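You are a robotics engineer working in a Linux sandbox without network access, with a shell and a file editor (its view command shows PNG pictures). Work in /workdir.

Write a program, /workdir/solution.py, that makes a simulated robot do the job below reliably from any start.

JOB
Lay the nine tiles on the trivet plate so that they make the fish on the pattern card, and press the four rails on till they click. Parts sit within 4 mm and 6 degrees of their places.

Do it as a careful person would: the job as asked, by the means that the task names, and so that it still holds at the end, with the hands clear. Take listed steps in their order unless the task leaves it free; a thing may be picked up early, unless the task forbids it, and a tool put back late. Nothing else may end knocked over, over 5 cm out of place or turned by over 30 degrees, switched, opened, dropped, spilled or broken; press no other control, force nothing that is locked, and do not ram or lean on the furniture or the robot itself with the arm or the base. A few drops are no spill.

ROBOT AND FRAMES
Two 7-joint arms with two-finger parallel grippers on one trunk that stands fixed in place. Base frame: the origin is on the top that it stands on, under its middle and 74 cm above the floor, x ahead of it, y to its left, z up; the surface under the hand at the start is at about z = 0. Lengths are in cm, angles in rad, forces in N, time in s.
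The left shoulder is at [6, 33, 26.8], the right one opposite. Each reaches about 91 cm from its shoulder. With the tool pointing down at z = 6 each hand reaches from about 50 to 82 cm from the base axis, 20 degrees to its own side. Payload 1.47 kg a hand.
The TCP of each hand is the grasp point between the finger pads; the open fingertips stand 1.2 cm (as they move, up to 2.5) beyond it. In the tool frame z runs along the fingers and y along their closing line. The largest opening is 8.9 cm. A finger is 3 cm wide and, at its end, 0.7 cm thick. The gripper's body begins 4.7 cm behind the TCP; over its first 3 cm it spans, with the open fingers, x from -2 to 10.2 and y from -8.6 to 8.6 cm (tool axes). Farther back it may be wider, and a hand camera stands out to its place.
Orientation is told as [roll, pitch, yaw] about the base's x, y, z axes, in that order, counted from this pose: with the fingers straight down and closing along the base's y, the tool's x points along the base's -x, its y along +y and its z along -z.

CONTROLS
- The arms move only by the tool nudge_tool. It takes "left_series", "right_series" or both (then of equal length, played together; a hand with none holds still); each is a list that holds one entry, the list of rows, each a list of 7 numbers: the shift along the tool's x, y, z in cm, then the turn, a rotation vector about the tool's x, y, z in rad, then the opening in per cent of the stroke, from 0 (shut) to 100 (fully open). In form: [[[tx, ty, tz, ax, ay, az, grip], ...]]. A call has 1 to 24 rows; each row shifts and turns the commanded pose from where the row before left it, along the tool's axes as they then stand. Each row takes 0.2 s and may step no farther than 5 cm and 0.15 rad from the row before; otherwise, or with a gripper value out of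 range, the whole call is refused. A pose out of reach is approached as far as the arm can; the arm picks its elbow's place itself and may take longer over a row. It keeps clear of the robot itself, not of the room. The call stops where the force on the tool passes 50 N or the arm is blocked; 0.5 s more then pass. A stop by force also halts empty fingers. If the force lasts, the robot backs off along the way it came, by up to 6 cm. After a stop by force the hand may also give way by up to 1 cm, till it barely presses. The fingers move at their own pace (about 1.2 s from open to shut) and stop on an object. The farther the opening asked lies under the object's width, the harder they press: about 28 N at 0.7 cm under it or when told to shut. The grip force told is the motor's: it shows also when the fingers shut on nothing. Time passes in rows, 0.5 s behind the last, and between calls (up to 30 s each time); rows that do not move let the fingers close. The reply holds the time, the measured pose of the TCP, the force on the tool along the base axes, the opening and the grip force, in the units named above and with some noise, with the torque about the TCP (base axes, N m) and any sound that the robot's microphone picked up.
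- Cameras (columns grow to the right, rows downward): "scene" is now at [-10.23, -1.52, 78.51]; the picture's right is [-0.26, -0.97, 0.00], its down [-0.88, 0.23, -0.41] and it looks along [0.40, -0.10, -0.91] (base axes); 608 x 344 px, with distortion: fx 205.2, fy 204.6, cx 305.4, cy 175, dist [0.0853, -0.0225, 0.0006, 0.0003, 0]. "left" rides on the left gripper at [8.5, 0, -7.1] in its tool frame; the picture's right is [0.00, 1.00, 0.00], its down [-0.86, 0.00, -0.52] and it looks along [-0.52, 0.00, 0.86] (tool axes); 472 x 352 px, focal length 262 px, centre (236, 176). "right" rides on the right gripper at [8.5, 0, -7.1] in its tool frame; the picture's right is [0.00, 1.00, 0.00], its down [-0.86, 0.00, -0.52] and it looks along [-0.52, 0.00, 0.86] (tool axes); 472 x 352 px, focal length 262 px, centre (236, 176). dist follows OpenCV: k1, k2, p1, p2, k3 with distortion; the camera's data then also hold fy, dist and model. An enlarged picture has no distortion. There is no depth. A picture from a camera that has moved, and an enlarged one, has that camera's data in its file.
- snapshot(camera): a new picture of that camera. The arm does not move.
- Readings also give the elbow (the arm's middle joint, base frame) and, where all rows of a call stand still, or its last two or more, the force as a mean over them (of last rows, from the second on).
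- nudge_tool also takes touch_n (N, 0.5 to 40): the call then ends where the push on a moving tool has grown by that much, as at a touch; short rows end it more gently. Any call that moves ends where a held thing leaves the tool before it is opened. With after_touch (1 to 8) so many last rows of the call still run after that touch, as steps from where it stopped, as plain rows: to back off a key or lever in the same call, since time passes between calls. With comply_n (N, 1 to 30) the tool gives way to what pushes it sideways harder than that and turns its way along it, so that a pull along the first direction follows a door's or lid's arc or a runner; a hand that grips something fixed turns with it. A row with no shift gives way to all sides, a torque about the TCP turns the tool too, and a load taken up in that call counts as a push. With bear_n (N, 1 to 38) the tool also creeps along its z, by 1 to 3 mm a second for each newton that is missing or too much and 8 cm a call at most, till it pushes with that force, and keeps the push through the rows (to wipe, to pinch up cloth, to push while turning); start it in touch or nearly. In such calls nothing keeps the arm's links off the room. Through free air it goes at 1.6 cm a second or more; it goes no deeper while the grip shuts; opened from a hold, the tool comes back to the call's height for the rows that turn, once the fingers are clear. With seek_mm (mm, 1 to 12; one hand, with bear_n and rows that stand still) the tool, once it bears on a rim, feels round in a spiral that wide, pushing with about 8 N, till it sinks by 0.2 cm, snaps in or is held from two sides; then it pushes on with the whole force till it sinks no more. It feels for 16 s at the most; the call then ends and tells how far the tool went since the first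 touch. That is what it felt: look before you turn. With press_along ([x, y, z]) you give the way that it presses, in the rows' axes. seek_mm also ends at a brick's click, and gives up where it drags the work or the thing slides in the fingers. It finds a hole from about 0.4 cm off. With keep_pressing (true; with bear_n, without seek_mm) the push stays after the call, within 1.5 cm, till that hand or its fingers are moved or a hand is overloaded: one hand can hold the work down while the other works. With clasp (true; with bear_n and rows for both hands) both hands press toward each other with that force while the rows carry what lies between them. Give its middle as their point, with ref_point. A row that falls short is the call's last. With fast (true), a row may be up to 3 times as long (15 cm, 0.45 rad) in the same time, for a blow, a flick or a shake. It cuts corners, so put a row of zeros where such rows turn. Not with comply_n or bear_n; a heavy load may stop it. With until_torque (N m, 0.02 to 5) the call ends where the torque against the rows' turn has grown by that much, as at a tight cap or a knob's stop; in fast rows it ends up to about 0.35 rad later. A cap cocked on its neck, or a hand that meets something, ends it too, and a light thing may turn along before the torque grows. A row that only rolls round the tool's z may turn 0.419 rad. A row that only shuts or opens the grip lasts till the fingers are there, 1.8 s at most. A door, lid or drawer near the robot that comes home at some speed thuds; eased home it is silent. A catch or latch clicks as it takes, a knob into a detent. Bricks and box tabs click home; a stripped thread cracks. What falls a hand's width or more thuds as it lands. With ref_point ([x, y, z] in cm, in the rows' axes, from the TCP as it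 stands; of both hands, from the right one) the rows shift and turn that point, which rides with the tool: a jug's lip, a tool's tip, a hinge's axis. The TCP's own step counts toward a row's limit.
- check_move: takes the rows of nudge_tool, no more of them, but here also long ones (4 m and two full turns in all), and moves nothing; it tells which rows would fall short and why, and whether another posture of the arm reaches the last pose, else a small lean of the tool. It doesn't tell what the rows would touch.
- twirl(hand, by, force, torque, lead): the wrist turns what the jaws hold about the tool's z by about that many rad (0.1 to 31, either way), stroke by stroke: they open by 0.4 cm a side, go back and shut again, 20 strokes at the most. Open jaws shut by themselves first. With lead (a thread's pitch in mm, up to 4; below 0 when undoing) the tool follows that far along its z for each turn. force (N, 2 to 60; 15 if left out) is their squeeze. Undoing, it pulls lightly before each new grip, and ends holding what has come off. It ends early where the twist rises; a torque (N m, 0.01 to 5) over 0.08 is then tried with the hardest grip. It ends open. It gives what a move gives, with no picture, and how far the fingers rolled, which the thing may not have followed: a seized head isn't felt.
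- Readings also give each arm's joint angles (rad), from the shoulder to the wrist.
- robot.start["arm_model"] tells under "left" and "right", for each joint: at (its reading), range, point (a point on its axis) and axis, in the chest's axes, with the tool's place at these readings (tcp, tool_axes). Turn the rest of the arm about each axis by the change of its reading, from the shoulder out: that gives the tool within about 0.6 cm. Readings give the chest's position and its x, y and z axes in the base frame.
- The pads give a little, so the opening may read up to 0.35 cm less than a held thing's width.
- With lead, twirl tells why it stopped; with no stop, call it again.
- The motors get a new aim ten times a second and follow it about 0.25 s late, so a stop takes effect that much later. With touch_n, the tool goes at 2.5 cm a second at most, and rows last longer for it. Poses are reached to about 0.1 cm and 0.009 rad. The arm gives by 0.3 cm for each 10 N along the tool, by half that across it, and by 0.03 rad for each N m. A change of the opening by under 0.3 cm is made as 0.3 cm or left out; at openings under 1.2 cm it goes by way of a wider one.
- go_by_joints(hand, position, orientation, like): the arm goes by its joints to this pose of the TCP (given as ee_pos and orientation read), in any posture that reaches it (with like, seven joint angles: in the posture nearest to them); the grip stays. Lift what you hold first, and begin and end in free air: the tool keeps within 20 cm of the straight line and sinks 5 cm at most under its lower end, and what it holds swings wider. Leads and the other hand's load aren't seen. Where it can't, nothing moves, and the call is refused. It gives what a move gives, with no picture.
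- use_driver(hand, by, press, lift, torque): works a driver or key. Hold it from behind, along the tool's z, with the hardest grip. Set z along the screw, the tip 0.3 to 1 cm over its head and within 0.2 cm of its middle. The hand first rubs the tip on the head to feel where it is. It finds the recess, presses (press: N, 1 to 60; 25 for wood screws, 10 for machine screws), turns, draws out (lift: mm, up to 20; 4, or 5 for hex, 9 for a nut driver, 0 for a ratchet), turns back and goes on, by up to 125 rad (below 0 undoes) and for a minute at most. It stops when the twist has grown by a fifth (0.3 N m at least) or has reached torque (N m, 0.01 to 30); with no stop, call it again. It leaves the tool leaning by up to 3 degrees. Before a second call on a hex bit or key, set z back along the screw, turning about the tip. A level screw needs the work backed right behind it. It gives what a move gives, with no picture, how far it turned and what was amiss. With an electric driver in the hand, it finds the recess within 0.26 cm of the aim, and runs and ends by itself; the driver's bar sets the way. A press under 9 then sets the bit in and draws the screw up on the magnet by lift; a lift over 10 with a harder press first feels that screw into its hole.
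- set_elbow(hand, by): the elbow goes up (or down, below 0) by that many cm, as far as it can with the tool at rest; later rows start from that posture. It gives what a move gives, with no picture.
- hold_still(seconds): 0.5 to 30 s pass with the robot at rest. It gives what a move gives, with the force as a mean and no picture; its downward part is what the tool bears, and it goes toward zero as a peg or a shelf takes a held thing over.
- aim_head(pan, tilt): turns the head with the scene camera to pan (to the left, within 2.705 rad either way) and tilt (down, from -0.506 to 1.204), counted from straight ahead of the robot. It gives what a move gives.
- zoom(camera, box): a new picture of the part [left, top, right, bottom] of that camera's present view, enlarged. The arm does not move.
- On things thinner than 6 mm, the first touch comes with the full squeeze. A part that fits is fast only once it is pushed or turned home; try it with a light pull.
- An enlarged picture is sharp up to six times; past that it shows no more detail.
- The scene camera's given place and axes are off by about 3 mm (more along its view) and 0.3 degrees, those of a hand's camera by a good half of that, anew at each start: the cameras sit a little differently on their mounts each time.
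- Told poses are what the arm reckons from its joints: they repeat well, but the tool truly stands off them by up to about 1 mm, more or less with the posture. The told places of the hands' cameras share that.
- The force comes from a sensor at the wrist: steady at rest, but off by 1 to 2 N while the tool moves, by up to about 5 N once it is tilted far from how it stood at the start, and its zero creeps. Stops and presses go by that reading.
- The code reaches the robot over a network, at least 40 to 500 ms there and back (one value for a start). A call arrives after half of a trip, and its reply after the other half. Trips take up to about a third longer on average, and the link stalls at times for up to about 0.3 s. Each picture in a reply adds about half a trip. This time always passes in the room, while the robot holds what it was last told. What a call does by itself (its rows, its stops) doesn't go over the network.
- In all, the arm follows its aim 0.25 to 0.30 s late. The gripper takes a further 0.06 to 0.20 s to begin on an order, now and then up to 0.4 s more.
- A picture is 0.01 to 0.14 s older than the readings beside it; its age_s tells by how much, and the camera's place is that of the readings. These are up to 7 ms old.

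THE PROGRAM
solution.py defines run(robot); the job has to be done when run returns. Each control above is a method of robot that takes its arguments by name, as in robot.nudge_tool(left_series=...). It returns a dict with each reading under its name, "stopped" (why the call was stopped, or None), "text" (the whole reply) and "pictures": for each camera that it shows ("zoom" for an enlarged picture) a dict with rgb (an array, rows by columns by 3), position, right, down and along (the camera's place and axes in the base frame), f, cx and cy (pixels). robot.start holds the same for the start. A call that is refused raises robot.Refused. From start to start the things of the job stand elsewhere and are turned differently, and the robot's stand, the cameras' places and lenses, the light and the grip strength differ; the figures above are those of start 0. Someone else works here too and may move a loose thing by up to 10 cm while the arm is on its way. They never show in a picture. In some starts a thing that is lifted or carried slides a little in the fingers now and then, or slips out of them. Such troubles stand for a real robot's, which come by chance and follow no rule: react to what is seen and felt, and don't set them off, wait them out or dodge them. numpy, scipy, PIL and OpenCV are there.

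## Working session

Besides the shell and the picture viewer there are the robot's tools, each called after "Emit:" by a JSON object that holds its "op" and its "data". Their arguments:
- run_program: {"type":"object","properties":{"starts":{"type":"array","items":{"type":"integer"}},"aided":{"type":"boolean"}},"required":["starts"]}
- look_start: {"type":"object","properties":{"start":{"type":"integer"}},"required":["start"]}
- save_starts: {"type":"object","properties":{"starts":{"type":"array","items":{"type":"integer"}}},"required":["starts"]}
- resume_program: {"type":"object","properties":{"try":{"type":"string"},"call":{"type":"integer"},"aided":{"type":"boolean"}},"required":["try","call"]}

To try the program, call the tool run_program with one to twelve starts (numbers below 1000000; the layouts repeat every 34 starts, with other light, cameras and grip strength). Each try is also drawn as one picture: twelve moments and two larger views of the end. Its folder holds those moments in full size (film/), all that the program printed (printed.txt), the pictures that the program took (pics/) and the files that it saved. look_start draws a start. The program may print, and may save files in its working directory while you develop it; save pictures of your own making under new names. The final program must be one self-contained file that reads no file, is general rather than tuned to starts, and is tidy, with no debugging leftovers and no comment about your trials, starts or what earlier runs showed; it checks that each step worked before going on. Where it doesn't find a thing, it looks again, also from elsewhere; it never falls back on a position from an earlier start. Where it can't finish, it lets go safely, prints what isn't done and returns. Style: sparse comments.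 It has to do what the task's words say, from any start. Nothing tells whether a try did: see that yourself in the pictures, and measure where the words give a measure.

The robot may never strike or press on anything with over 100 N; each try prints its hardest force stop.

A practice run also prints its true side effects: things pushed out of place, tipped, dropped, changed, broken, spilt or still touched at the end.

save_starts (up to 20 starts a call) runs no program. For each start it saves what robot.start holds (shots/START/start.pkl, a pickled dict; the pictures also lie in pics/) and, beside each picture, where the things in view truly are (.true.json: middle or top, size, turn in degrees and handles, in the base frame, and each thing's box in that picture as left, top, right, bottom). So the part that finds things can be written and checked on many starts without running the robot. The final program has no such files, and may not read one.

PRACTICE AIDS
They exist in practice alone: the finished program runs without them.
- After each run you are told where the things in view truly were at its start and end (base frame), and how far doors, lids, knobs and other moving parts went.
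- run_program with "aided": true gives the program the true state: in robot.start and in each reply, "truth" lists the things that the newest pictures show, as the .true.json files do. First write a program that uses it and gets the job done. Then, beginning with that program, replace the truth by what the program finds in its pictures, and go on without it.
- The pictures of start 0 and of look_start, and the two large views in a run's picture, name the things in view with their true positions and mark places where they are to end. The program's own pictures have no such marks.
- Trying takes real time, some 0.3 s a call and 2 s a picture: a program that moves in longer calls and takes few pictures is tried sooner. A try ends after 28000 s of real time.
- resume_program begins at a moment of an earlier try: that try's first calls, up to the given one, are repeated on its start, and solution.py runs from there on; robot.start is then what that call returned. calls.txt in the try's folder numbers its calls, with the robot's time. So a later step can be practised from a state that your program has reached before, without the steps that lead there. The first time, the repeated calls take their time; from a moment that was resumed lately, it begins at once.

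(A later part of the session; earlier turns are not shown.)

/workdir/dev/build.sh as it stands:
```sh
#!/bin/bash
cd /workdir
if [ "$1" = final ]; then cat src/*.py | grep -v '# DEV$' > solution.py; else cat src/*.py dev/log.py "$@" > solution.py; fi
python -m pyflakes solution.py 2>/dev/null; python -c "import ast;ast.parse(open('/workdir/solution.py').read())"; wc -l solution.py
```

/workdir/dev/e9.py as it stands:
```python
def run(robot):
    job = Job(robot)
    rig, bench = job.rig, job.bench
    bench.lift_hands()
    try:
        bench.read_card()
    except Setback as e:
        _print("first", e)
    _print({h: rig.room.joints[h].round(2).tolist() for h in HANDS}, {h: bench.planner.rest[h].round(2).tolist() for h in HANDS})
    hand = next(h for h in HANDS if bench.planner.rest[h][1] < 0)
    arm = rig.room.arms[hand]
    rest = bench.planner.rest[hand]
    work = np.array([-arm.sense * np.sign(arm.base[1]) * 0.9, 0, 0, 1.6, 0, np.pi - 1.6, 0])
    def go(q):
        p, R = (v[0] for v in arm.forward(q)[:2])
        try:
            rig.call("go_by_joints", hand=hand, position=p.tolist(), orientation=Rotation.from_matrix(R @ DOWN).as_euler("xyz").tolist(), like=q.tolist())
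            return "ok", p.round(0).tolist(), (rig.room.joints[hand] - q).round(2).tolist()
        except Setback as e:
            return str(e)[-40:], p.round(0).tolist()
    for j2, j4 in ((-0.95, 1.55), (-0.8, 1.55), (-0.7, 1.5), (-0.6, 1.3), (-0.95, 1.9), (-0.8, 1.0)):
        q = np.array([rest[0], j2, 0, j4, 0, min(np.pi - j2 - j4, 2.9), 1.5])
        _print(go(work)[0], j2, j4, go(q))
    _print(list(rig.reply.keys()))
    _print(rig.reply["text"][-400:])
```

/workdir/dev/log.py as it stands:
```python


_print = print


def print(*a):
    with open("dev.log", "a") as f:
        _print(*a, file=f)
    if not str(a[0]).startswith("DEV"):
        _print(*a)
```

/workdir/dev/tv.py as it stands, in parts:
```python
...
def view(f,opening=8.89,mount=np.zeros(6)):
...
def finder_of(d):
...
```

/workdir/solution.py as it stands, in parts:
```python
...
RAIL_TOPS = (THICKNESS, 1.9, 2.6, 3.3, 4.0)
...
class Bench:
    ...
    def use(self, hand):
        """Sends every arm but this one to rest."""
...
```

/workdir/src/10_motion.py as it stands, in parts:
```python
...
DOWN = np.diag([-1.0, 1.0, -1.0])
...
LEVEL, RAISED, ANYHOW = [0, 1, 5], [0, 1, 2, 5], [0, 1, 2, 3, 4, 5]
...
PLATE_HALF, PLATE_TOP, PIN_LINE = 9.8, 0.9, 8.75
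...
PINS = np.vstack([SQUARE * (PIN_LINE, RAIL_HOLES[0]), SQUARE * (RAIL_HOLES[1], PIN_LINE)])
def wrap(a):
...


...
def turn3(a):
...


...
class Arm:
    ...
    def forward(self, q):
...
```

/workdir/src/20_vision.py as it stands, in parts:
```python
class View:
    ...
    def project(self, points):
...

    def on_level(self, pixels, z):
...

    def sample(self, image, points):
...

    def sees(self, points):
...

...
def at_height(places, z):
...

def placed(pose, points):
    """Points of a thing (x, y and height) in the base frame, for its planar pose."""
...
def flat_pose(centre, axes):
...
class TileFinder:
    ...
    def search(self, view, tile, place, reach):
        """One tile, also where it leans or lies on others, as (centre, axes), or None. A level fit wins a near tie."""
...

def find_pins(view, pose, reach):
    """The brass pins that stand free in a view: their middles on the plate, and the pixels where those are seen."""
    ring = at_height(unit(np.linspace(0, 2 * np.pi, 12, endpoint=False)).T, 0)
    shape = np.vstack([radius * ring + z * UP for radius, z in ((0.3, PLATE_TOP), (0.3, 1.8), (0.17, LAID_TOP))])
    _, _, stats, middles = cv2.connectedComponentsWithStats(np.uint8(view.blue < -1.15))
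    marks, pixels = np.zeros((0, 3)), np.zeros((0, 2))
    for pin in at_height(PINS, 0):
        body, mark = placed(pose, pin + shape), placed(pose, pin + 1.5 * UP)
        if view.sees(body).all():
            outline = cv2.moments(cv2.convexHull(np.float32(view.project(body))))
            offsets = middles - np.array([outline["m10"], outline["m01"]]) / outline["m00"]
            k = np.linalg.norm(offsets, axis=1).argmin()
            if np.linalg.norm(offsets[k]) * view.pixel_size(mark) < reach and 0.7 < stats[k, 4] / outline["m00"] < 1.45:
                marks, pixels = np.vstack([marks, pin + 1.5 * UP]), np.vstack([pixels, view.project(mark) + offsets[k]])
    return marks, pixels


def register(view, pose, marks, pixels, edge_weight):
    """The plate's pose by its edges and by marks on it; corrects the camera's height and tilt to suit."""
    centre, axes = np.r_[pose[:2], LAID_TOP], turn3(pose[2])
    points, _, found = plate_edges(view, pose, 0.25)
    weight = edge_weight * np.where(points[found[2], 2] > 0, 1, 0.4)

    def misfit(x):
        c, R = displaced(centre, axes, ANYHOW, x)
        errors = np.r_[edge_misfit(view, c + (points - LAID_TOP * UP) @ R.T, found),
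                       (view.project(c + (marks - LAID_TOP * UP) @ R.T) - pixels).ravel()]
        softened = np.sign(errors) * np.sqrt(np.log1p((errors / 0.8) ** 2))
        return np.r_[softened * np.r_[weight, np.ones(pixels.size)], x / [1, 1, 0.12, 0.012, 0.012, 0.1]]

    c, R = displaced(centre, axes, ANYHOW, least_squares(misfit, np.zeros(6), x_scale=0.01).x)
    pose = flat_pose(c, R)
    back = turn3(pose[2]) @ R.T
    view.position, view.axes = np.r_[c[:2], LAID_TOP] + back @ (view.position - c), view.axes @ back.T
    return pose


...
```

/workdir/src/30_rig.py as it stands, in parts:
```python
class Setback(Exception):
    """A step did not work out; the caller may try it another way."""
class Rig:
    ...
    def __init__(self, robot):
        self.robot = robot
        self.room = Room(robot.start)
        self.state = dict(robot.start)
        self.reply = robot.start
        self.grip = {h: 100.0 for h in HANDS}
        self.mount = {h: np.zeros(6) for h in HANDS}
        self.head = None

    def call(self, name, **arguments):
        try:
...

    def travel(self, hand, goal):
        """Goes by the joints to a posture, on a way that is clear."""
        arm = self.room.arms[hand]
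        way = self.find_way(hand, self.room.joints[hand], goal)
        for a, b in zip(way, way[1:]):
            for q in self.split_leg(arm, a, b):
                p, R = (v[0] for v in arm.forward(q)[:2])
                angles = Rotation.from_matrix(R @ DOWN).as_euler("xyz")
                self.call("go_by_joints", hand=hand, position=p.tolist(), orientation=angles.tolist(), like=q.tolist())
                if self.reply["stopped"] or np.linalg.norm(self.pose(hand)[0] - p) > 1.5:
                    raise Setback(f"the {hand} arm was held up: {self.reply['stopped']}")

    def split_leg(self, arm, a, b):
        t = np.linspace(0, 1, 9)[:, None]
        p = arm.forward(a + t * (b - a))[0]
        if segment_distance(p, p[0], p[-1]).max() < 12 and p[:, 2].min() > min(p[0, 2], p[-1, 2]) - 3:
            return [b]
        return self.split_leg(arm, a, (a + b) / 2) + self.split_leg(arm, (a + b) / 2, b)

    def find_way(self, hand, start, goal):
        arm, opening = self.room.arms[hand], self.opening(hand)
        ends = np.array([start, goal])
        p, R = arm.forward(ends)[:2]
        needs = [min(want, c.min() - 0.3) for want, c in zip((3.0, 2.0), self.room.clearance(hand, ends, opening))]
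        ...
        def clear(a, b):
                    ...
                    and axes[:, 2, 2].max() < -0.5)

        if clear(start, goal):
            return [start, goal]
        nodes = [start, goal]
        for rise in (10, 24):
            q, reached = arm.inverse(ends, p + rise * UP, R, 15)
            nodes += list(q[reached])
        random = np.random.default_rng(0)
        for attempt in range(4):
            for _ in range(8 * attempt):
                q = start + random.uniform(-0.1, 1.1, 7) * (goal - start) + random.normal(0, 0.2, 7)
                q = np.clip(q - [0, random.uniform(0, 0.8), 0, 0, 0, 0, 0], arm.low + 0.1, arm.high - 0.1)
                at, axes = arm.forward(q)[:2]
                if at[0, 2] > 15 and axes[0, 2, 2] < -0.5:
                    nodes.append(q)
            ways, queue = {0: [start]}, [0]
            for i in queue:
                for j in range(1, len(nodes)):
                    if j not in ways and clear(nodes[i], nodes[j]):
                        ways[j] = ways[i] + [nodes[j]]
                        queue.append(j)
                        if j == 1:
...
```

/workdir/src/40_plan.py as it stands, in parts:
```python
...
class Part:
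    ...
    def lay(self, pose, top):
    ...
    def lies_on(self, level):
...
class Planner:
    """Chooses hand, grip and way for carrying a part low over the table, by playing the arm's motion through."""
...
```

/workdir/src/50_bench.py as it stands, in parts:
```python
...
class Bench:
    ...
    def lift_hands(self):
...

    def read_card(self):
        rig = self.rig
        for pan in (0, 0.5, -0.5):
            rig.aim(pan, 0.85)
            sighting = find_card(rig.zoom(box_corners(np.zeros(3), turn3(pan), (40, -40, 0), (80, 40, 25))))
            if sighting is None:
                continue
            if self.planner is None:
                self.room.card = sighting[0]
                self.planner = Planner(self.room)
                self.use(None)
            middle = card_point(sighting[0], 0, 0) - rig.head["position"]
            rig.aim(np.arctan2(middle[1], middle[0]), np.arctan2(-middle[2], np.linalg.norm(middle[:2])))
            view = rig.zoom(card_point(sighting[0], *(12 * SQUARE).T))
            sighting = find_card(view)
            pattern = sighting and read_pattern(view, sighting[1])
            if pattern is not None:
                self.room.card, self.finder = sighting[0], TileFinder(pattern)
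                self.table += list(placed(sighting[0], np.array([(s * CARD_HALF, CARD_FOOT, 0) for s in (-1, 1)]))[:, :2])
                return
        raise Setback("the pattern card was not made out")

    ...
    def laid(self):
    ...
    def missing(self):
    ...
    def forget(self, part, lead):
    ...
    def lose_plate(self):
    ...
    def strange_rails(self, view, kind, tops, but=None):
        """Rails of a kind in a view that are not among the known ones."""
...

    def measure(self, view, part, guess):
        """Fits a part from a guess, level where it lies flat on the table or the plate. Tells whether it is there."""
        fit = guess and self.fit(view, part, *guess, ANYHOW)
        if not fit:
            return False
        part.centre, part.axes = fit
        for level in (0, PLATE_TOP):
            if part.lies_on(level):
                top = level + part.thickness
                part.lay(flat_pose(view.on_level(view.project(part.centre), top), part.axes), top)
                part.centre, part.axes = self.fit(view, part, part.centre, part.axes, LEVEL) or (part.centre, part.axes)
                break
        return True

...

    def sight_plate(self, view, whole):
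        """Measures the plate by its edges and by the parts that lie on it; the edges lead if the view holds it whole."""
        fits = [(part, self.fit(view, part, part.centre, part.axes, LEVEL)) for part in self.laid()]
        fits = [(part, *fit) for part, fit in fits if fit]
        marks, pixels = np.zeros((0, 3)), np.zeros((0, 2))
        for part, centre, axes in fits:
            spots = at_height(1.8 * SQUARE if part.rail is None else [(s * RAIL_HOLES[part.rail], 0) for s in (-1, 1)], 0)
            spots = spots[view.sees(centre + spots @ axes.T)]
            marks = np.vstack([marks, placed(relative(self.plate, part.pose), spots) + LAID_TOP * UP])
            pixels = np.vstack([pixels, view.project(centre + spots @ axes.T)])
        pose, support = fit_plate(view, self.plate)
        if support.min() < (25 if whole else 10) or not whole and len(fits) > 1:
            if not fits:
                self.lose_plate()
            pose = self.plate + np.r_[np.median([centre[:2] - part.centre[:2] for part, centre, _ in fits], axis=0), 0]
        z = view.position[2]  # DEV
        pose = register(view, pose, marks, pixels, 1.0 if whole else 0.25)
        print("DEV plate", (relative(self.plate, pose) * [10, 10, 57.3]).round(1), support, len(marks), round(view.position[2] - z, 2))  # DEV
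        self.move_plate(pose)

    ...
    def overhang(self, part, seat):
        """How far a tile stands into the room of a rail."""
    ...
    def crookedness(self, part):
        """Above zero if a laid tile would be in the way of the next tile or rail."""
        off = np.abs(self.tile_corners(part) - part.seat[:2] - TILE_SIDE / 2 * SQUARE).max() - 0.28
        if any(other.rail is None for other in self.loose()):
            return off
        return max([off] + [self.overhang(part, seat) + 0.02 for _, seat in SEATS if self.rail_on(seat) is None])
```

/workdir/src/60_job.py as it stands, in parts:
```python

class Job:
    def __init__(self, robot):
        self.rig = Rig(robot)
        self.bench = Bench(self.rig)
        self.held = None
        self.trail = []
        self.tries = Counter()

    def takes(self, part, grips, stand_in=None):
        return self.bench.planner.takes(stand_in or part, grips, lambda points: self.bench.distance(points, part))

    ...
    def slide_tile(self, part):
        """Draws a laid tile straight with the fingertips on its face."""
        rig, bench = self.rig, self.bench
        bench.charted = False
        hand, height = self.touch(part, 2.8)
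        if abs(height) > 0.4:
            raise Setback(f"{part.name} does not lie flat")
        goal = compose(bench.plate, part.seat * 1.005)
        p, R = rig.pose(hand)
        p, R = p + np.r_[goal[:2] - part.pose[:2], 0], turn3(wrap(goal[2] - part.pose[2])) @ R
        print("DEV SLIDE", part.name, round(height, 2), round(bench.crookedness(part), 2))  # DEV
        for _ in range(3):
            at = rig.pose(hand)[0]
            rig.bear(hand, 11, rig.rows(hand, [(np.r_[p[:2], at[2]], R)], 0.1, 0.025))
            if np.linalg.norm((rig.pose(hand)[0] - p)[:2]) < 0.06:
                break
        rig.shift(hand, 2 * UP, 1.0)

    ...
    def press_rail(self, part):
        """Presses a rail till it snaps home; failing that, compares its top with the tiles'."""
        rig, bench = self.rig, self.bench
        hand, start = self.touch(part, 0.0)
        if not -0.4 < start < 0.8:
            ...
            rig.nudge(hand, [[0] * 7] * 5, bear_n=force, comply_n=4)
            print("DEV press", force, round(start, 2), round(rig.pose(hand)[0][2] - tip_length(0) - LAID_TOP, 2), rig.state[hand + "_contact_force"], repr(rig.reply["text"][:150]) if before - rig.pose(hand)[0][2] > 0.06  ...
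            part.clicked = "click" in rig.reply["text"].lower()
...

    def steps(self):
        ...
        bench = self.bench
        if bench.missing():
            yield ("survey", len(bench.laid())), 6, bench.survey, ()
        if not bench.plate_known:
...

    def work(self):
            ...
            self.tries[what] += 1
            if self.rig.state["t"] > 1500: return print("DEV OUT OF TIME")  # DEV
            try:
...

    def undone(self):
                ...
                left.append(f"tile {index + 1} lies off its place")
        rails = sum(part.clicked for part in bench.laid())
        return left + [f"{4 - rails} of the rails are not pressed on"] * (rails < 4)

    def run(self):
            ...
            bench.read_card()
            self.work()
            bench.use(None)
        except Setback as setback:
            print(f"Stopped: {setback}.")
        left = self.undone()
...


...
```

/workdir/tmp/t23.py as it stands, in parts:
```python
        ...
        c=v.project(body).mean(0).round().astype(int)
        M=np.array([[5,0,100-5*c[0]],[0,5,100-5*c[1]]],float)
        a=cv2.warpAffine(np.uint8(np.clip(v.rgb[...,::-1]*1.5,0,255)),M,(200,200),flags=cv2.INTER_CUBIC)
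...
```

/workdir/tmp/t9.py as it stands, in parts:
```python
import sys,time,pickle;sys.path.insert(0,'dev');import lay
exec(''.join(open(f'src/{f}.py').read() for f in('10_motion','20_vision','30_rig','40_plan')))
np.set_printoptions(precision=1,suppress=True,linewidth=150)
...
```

View /workdir/tmp/m.png

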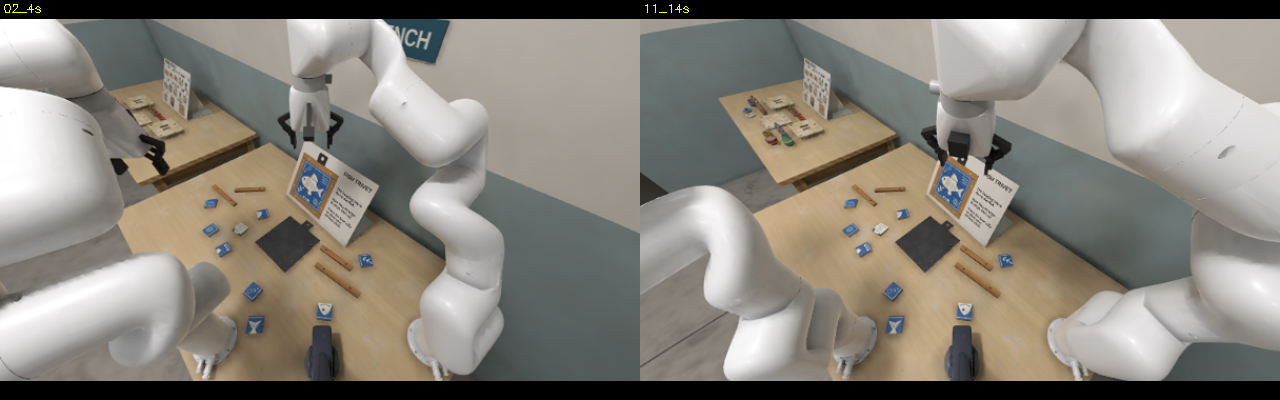

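```bash
cd /workdir && sed -i 's/        M=np.array/        W=np.array/; s/,M,(200/,W,(200/g' tmp/t23.py && python tmp/t23.py && echo ok
```

```text
ok
```

View /workdir/tmp/m.png

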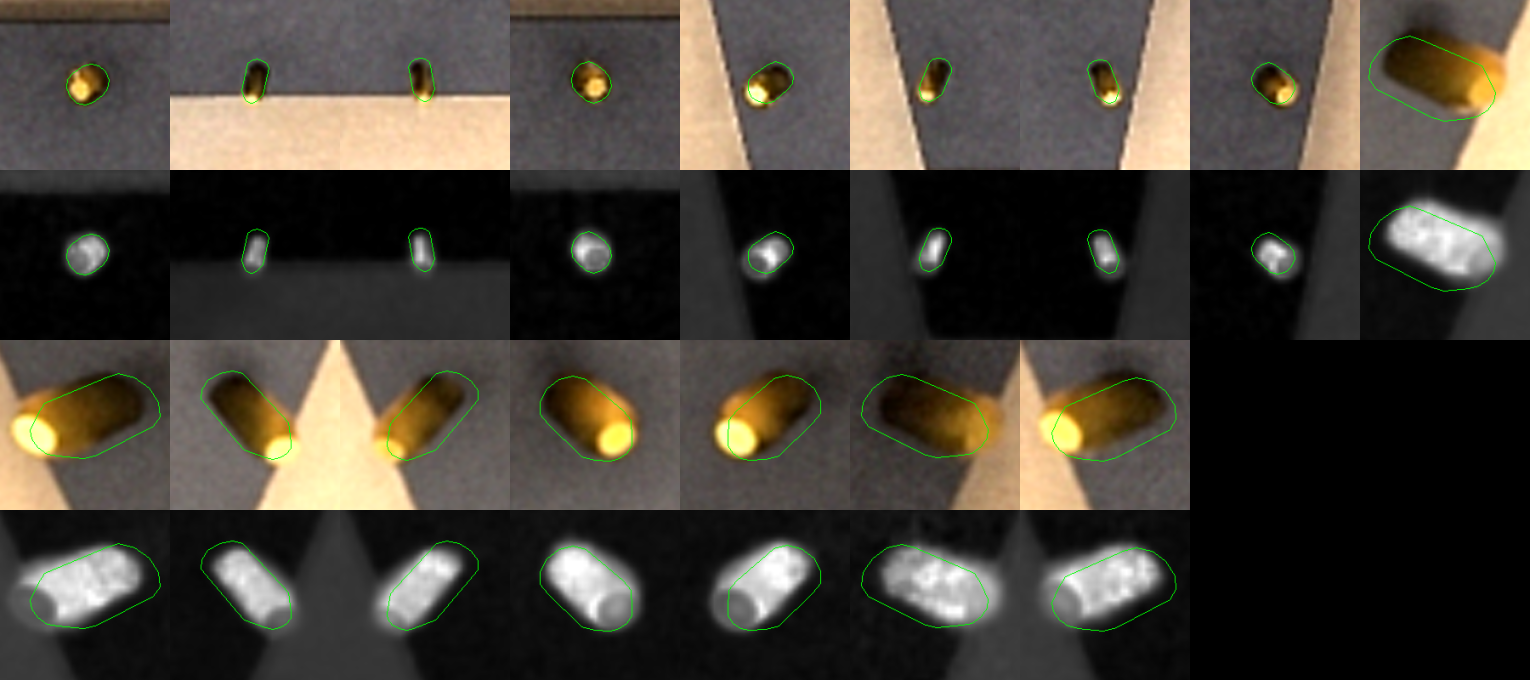

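```bash
cd /workdir && cat > dev/sub.py <<'E'
def sub(f,a,b):
    f='/workdir/src/'+f+'.py'; s=open(f).read(); assert s.count(a)==1,(f,s.count(a),a); open(f,'w').write(s.replace(a,b))
def between(f,a,b,new):
    f='/workdir/src/'+f+'.py'; s=open(f).read(); assert s.count(a)==1,(f,a); i=s.index(a); j=s.index(b,i+1) if b else len(s); open(f,'w').write(s[:i]+new+s[j:])
E
python - <<'E'
exec(open('/workdir/dev/sub.py').read())
between('20_vision','def find_pins(','def register(','''def count_pins(view, pose):
    pins = placed(pose, at_height(PINS, 1.5))
    return (view.sees(pins) & (view.sample(ndimage.minimum_filter(view.blue, 7), pins) < -1.15)).sum()


''')
sub('20_vision','def register(view, pose, marks, pixels, edge_weight):','def register(view, pose, marks, pixels, edge_weight, slack):')
sub('20_vision','x / [1, 1, 0.12, 0.012, 0.012, 0.1]]','x / [slack, slack, 0.12, 0.012, 0.012, 0.3 * slack]]')
sub('50_bench','''            if not fits:
                self.lose_plate()
            pose = self.plate + np.r_[np.median([centre[:2] - part.centre[:2] for part, centre, _ in fits], axis=0), 0]
''','''            if not fits and count_pins(view, self.plate) < 2:
                self.lose_plate()
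            shifts = [centre[:2] - part.centre[:2] for part, centre, _ in fits] or [np.zeros(2)]
            pose = self.plate + np.r_[np.median(shifts, axis=0), 0]
''')
sub('50_bench','pixels, 1.0 if whole else 0.25)','pixels, *((1.0, 0.5) if whole else (0.25, 0.1)))')
between('50_bench','    def measure(self, view, part, guess):','    def sight_plate(','''    def measure_rail(self, view, part, centre, axes):
        """Fits a rail from a guess, level where it lies flat on the table or the plate. Tells whether it is there."""
        fit = self.fit(view, part, centre, axes, ANYHOW)
        if not fit:
            return False
        part.centre, part.axes = fit
        for level in (0, PLATE_TOP):
            if part.lies_on(level):
                top = level + part.thickness
                part.lay(flat_pose(view.on_level(view.project(part.centre), top), part.axes), top)
                part.centre, part.axes = self.fit(view, part, part.centre, part.axes, LEVEL) or (part.centre, part.axes)
                break
        return True

    def refind(self, view, part):
        """Measures a part anew; forgets it if it isn't there."""
        if part.rail is None:
            for reach in (1.5, 11):
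                found = self.finder.search(view, part.tile, part.centre[:2], reach)
                if found:
                    part.centre, part.axes = found
                    return True
        else:
            others = self.strange_rails(view, part.rail, RAIL_TOPS, part)
            for other in sorted(others, key=lambda o: np.linalg.norm(o.centre - part.centre)) + [part] * part.on_edge:
                part.on_edge = other.on_edge
                end_for_end = turn3(np.pi * (other.axes[:, 0] @ part.axes[:, 0] < 0))
                if self.measure_rail(view, part, other.centre, other.axes @ end_for_end):
                    return True
        self.forget(part, part.centre)
        return False

''')
sub('50_bench','self.overhang(part, seat) + 0.02 for','self.overhang(part, seat) for')
between('30_rig','    def travel(self, hand, goal):','    def split_leg(','''    def travel(self, hand, goal):
        """Goes by the joints to a posture, on a way that is clear."""
        arm = self.room.arms[hand]
        way = self.find_way(hand, self.room.joints[hand], goal)
        for a, b in zip(way, way[1:]):
            for q in self.split_leg(arm, a, b):
                self.go(hand, q)

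    def go(self, hand, q, halvings=2):
        p, R = (v[0] for v in self.room.arms[hand].forward(q)[:2])
        angles = Rotation.from_matrix(R @ DOWN).as_euler("xyz")
        try:
            self.call("go_by_joints", hand=hand, position=p.tolist(), orientation=angles.tolist(), like=q.tolist())
        except Setback:
            print("DEV REFUSED", hand, self.room.joints[hand].round(2), q.round(2), p.round(0))  # DEV
            if not halvings:
                raise
            for part_way in ((self.room.joints[hand] + q) / 2, q):
                self.go(hand, part_way, halvings - 1)
        if self.reply["stopped"] or np.linalg.norm(self.pose(hand)[0] - p) > 1.5:
            raise Setback(f"the {hand} arm was held up: {self.reply['stopped']}")

''')
sub('30_rig','''        random = np.random.default_rng(0)
''','')
sub('30_rig','q = start + random.uniform(-0.1, 1.1, 7) * (goal - start) + random.normal(0, 0.2, 7)','q = start + self.random.uniform(-0.1, 1.1, 7) * (goal - start) + self.random.normal(0, 0.2, 7)')
sub('30_rig','[0, random.uniform(0, 0.8)','[0, self.random.uniform(0, 0.8)')
sub('30_rig','if at[0, 2] > 15 and axes[0, 2, 2] < -0.5:','if at[0, 2] > 15 and axes[0, 2, 2] < -0.5 and np.linalg.norm(at[0, :2] - arm.base) > 9:')
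sub('30_rig','''        self.head = None
''','''        self.head = None
        self.random = np.random.default_rng(0)
''')
sub('50_bench','''                self.planner = Planner(self.room)
                self.use(None)
''','''                self.planner = Planner(self.room)
            self.use(None)
''')
sub('50_bench','''    def read_card(self):
        rig = self.rig
''','''    def read_card(self):
        rig = self.rig
        if self.planner is None:
            self.lift_hands()
''')
sub('60_job','''        if bench.missing():
            yield ("survey"''','''        if bench.finder is None:
            yield "card", 3, bench.read_card, ()
            return
        if bench.missing():
            yield ("survey"''')
sub('60_job','''            bench.lift_hands()
            bench.read_card()
            self.work()
            bench.use(None)
''','''            self.work()
            if bench.planner:
                bench.use(None)
''')
sub('60_job','''        rails = sum(part.clicked for part in bench.laid())
        return left + [f"{4 - rails} of the rails are not pressed on"] * (rails < 4)''','''        rails = sum(part.clicked for part in bench.laid())
        return left + ([f"{4 - rails} of the rails are not pressed on"] if rails < 4 else [])''')
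sub('60_job','''        p, R = p + np.r_[goal[:2] - part.pose[:2], 0], turn3(wrap(goal[2] - part.pose[2])) @ R
''','''        way = goal[:2] - part.pose[:2]
        way *= 1 + ARM_GIVE / max(np.linalg.norm(way), 0.1)
        p, R = p + np.r_[way, 0], turn3(wrap(goal[2] - part.pose[2])) @ R
''')
sub('60_job','''

class Job:''','''

ARM_GIVE = 0.08


class Job:''')
sub('60_job','''repr(rig.reply["text"][:150]) if before''','''repr(rig.reply["text"][-160:]) + str([k for k in rig.reply if k[:4] not in ("left", "righ", "ches")]) if before''')
sub('60_job','> 1500: return','> 2200: return')
E
dev/build.sh; python tmp/t16.py | cut -c1-200 | awk '{print}' | grep -c FAIL; python tmp/t16.py | grep -- '-0.8' | cut -c1-220; cat > tmp/t24.py <<'E'
exec(open('dev/tv.py').read())
d='runs/017_start5'
F,pat=finder_of(d)
mr=[0.1935,0.0206,0.056,0.0006,-0.001,-0.0002]; ml=[-0.118,0.0931,0.3189,-0.0017,-0.0036,-0.0004]
for f,tile,place,op,m in (('128_right',5,(29.9,-38.4),6.1,mr),('184_right',0,(28.3,-53.3),6.1,mr),('475_left',7,(39.9,-12.5),8.89,ml),('475_left',4,(39.1,-17.5),8.89,ml),('184_right',3,(28.3,-53.3),6.1,mr)):
    v=view(f'{d}/pics/{f}.png',op,m)
    for reach in (1.5,11):
        t=time.time();r=F.search(v,tile,np.array(place),reach);print(f,r and (r[0],r[1][2]),round(time.time()-t,2))
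E
python tmp/t24.py
```

```text
1900 solution.py
0
0 [60.    3.4  -0.79]  left:2 right:2 | right:2 left:2 | [array([ 0.6, -0.8,  0. ]), array([ 1.6,  0. , -2.6])] [array([10.]), array([14.])]
1 [60.4  -2.3  -2.39]  left:2 right:2 | right:2 left:2 | [array([ 1.6,  0. , -2.6]), array([ 0.6, -0.8,  0. ])] [array([14.]), array([6.])]
6 [64.2   0.5  -0.77]  left:2 right:2 | right:2 left:2 | [array([ 0.6, -0.8,  0. ]), array([ 1.6,  0. , -2.6])] [array([9.]), array([14.])]
8 [54.1  10.2  -0.82]  left:2 right:2 | right:2 left:2 | [array([ 0.15, -0.8 ,  0.  ]), array([ 1.6,  0. , -2.6])] [array([10.]), array([14.])]
9 [63.1  -2.5  -0.77]  left:2 right:2 | right:2 left:2 | [array([ 0.6, -0.8,  0. ]), array([ 1.6,  0. , -2.6])] [array([6.]), array([14.])]
12 [54.4  -2.3  -2.37]  left:2 right:2 | right:2 left:2 | [array([ 1.6,  0. , -2.6]), array([ 0.6, -0.8,  0. ])] [array([14.]), array([4.])]
14 [57.5 -5.2 -2.3]  left:2 right:2 | right:2 left:2 | [array([ 1.6,  0. , -2.6]), array([ 0.3, -0.8,  0. ])] [array([14.]), array([10.])]
17 [55.5  10.5  -0.79]  left:2 right:2 | right:2 left:2 | [array([ 0.3, -0.8,  0. ]), array([ 1.6,  0. , -2.6])] [array([10.]), array([14.])]
18 [60.   -3.4  -2.36]  left:2 right:2 | right:2 left:2 | [array([ 1.6,  0. , -2.6]), array([ 0.6, -0.8,  0. ])] [array([14.]), array([10.])]
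20 [59.9   5.1  -0.77]  left:2 right:2 | right:2 left:2 | [array([ 0.6, -0.8,  0. ]), array([ 1.6,  0. , -2.6])] [array([10.]), array([14.])]
22 [60.   -3.4  -2.36]  left:2 right:2 | right:2 left:2 | [array([ 1.6,  0. , -2.6]), array([ 0.6, -0.8,  0. ])] [array([14.]), array([10.])]
33 [68.2 -4.2 -0.8]  left:2 right:2 | right:2 left:2 | [array([ 0.6, -0.8,  0. ]), array([ 1.6,  0. , -2.6])] [array([10.]), array([14.])]
128_right (array([ 29.61, -37.65,   1.2 ]), array([0., 0., 1.])) 0.13
128_right (array([ 29.61, -37.65,   1.2 ]), array([0., 0., 1.])) 0.35
184_right (array([ 28.1 , -52.43,   1.2 ]), array([0., 0., 1.])) 0.11
184_right (array([ 28.1 , -52.43,   1.2 ]), array([0., 0., 1.])) 0.25
475_left (array([ 39.9 , -12.47,   2.1 ]), array([0., 0., 1.])) 0.11
475_left (array([ 39.9 , -12.47,   2.1 ]), array([0., 0., 1.])) 0.25
475_left (array([ 39.17, -17.48,   2.1 ]), array([0., 0., 1.])) 0.11
475_left (array([ 39.17, -17.48,   2.1 ]), array([0., 0., 1.])) 0.37
184_right None 1.16
184_right None 1.29
```

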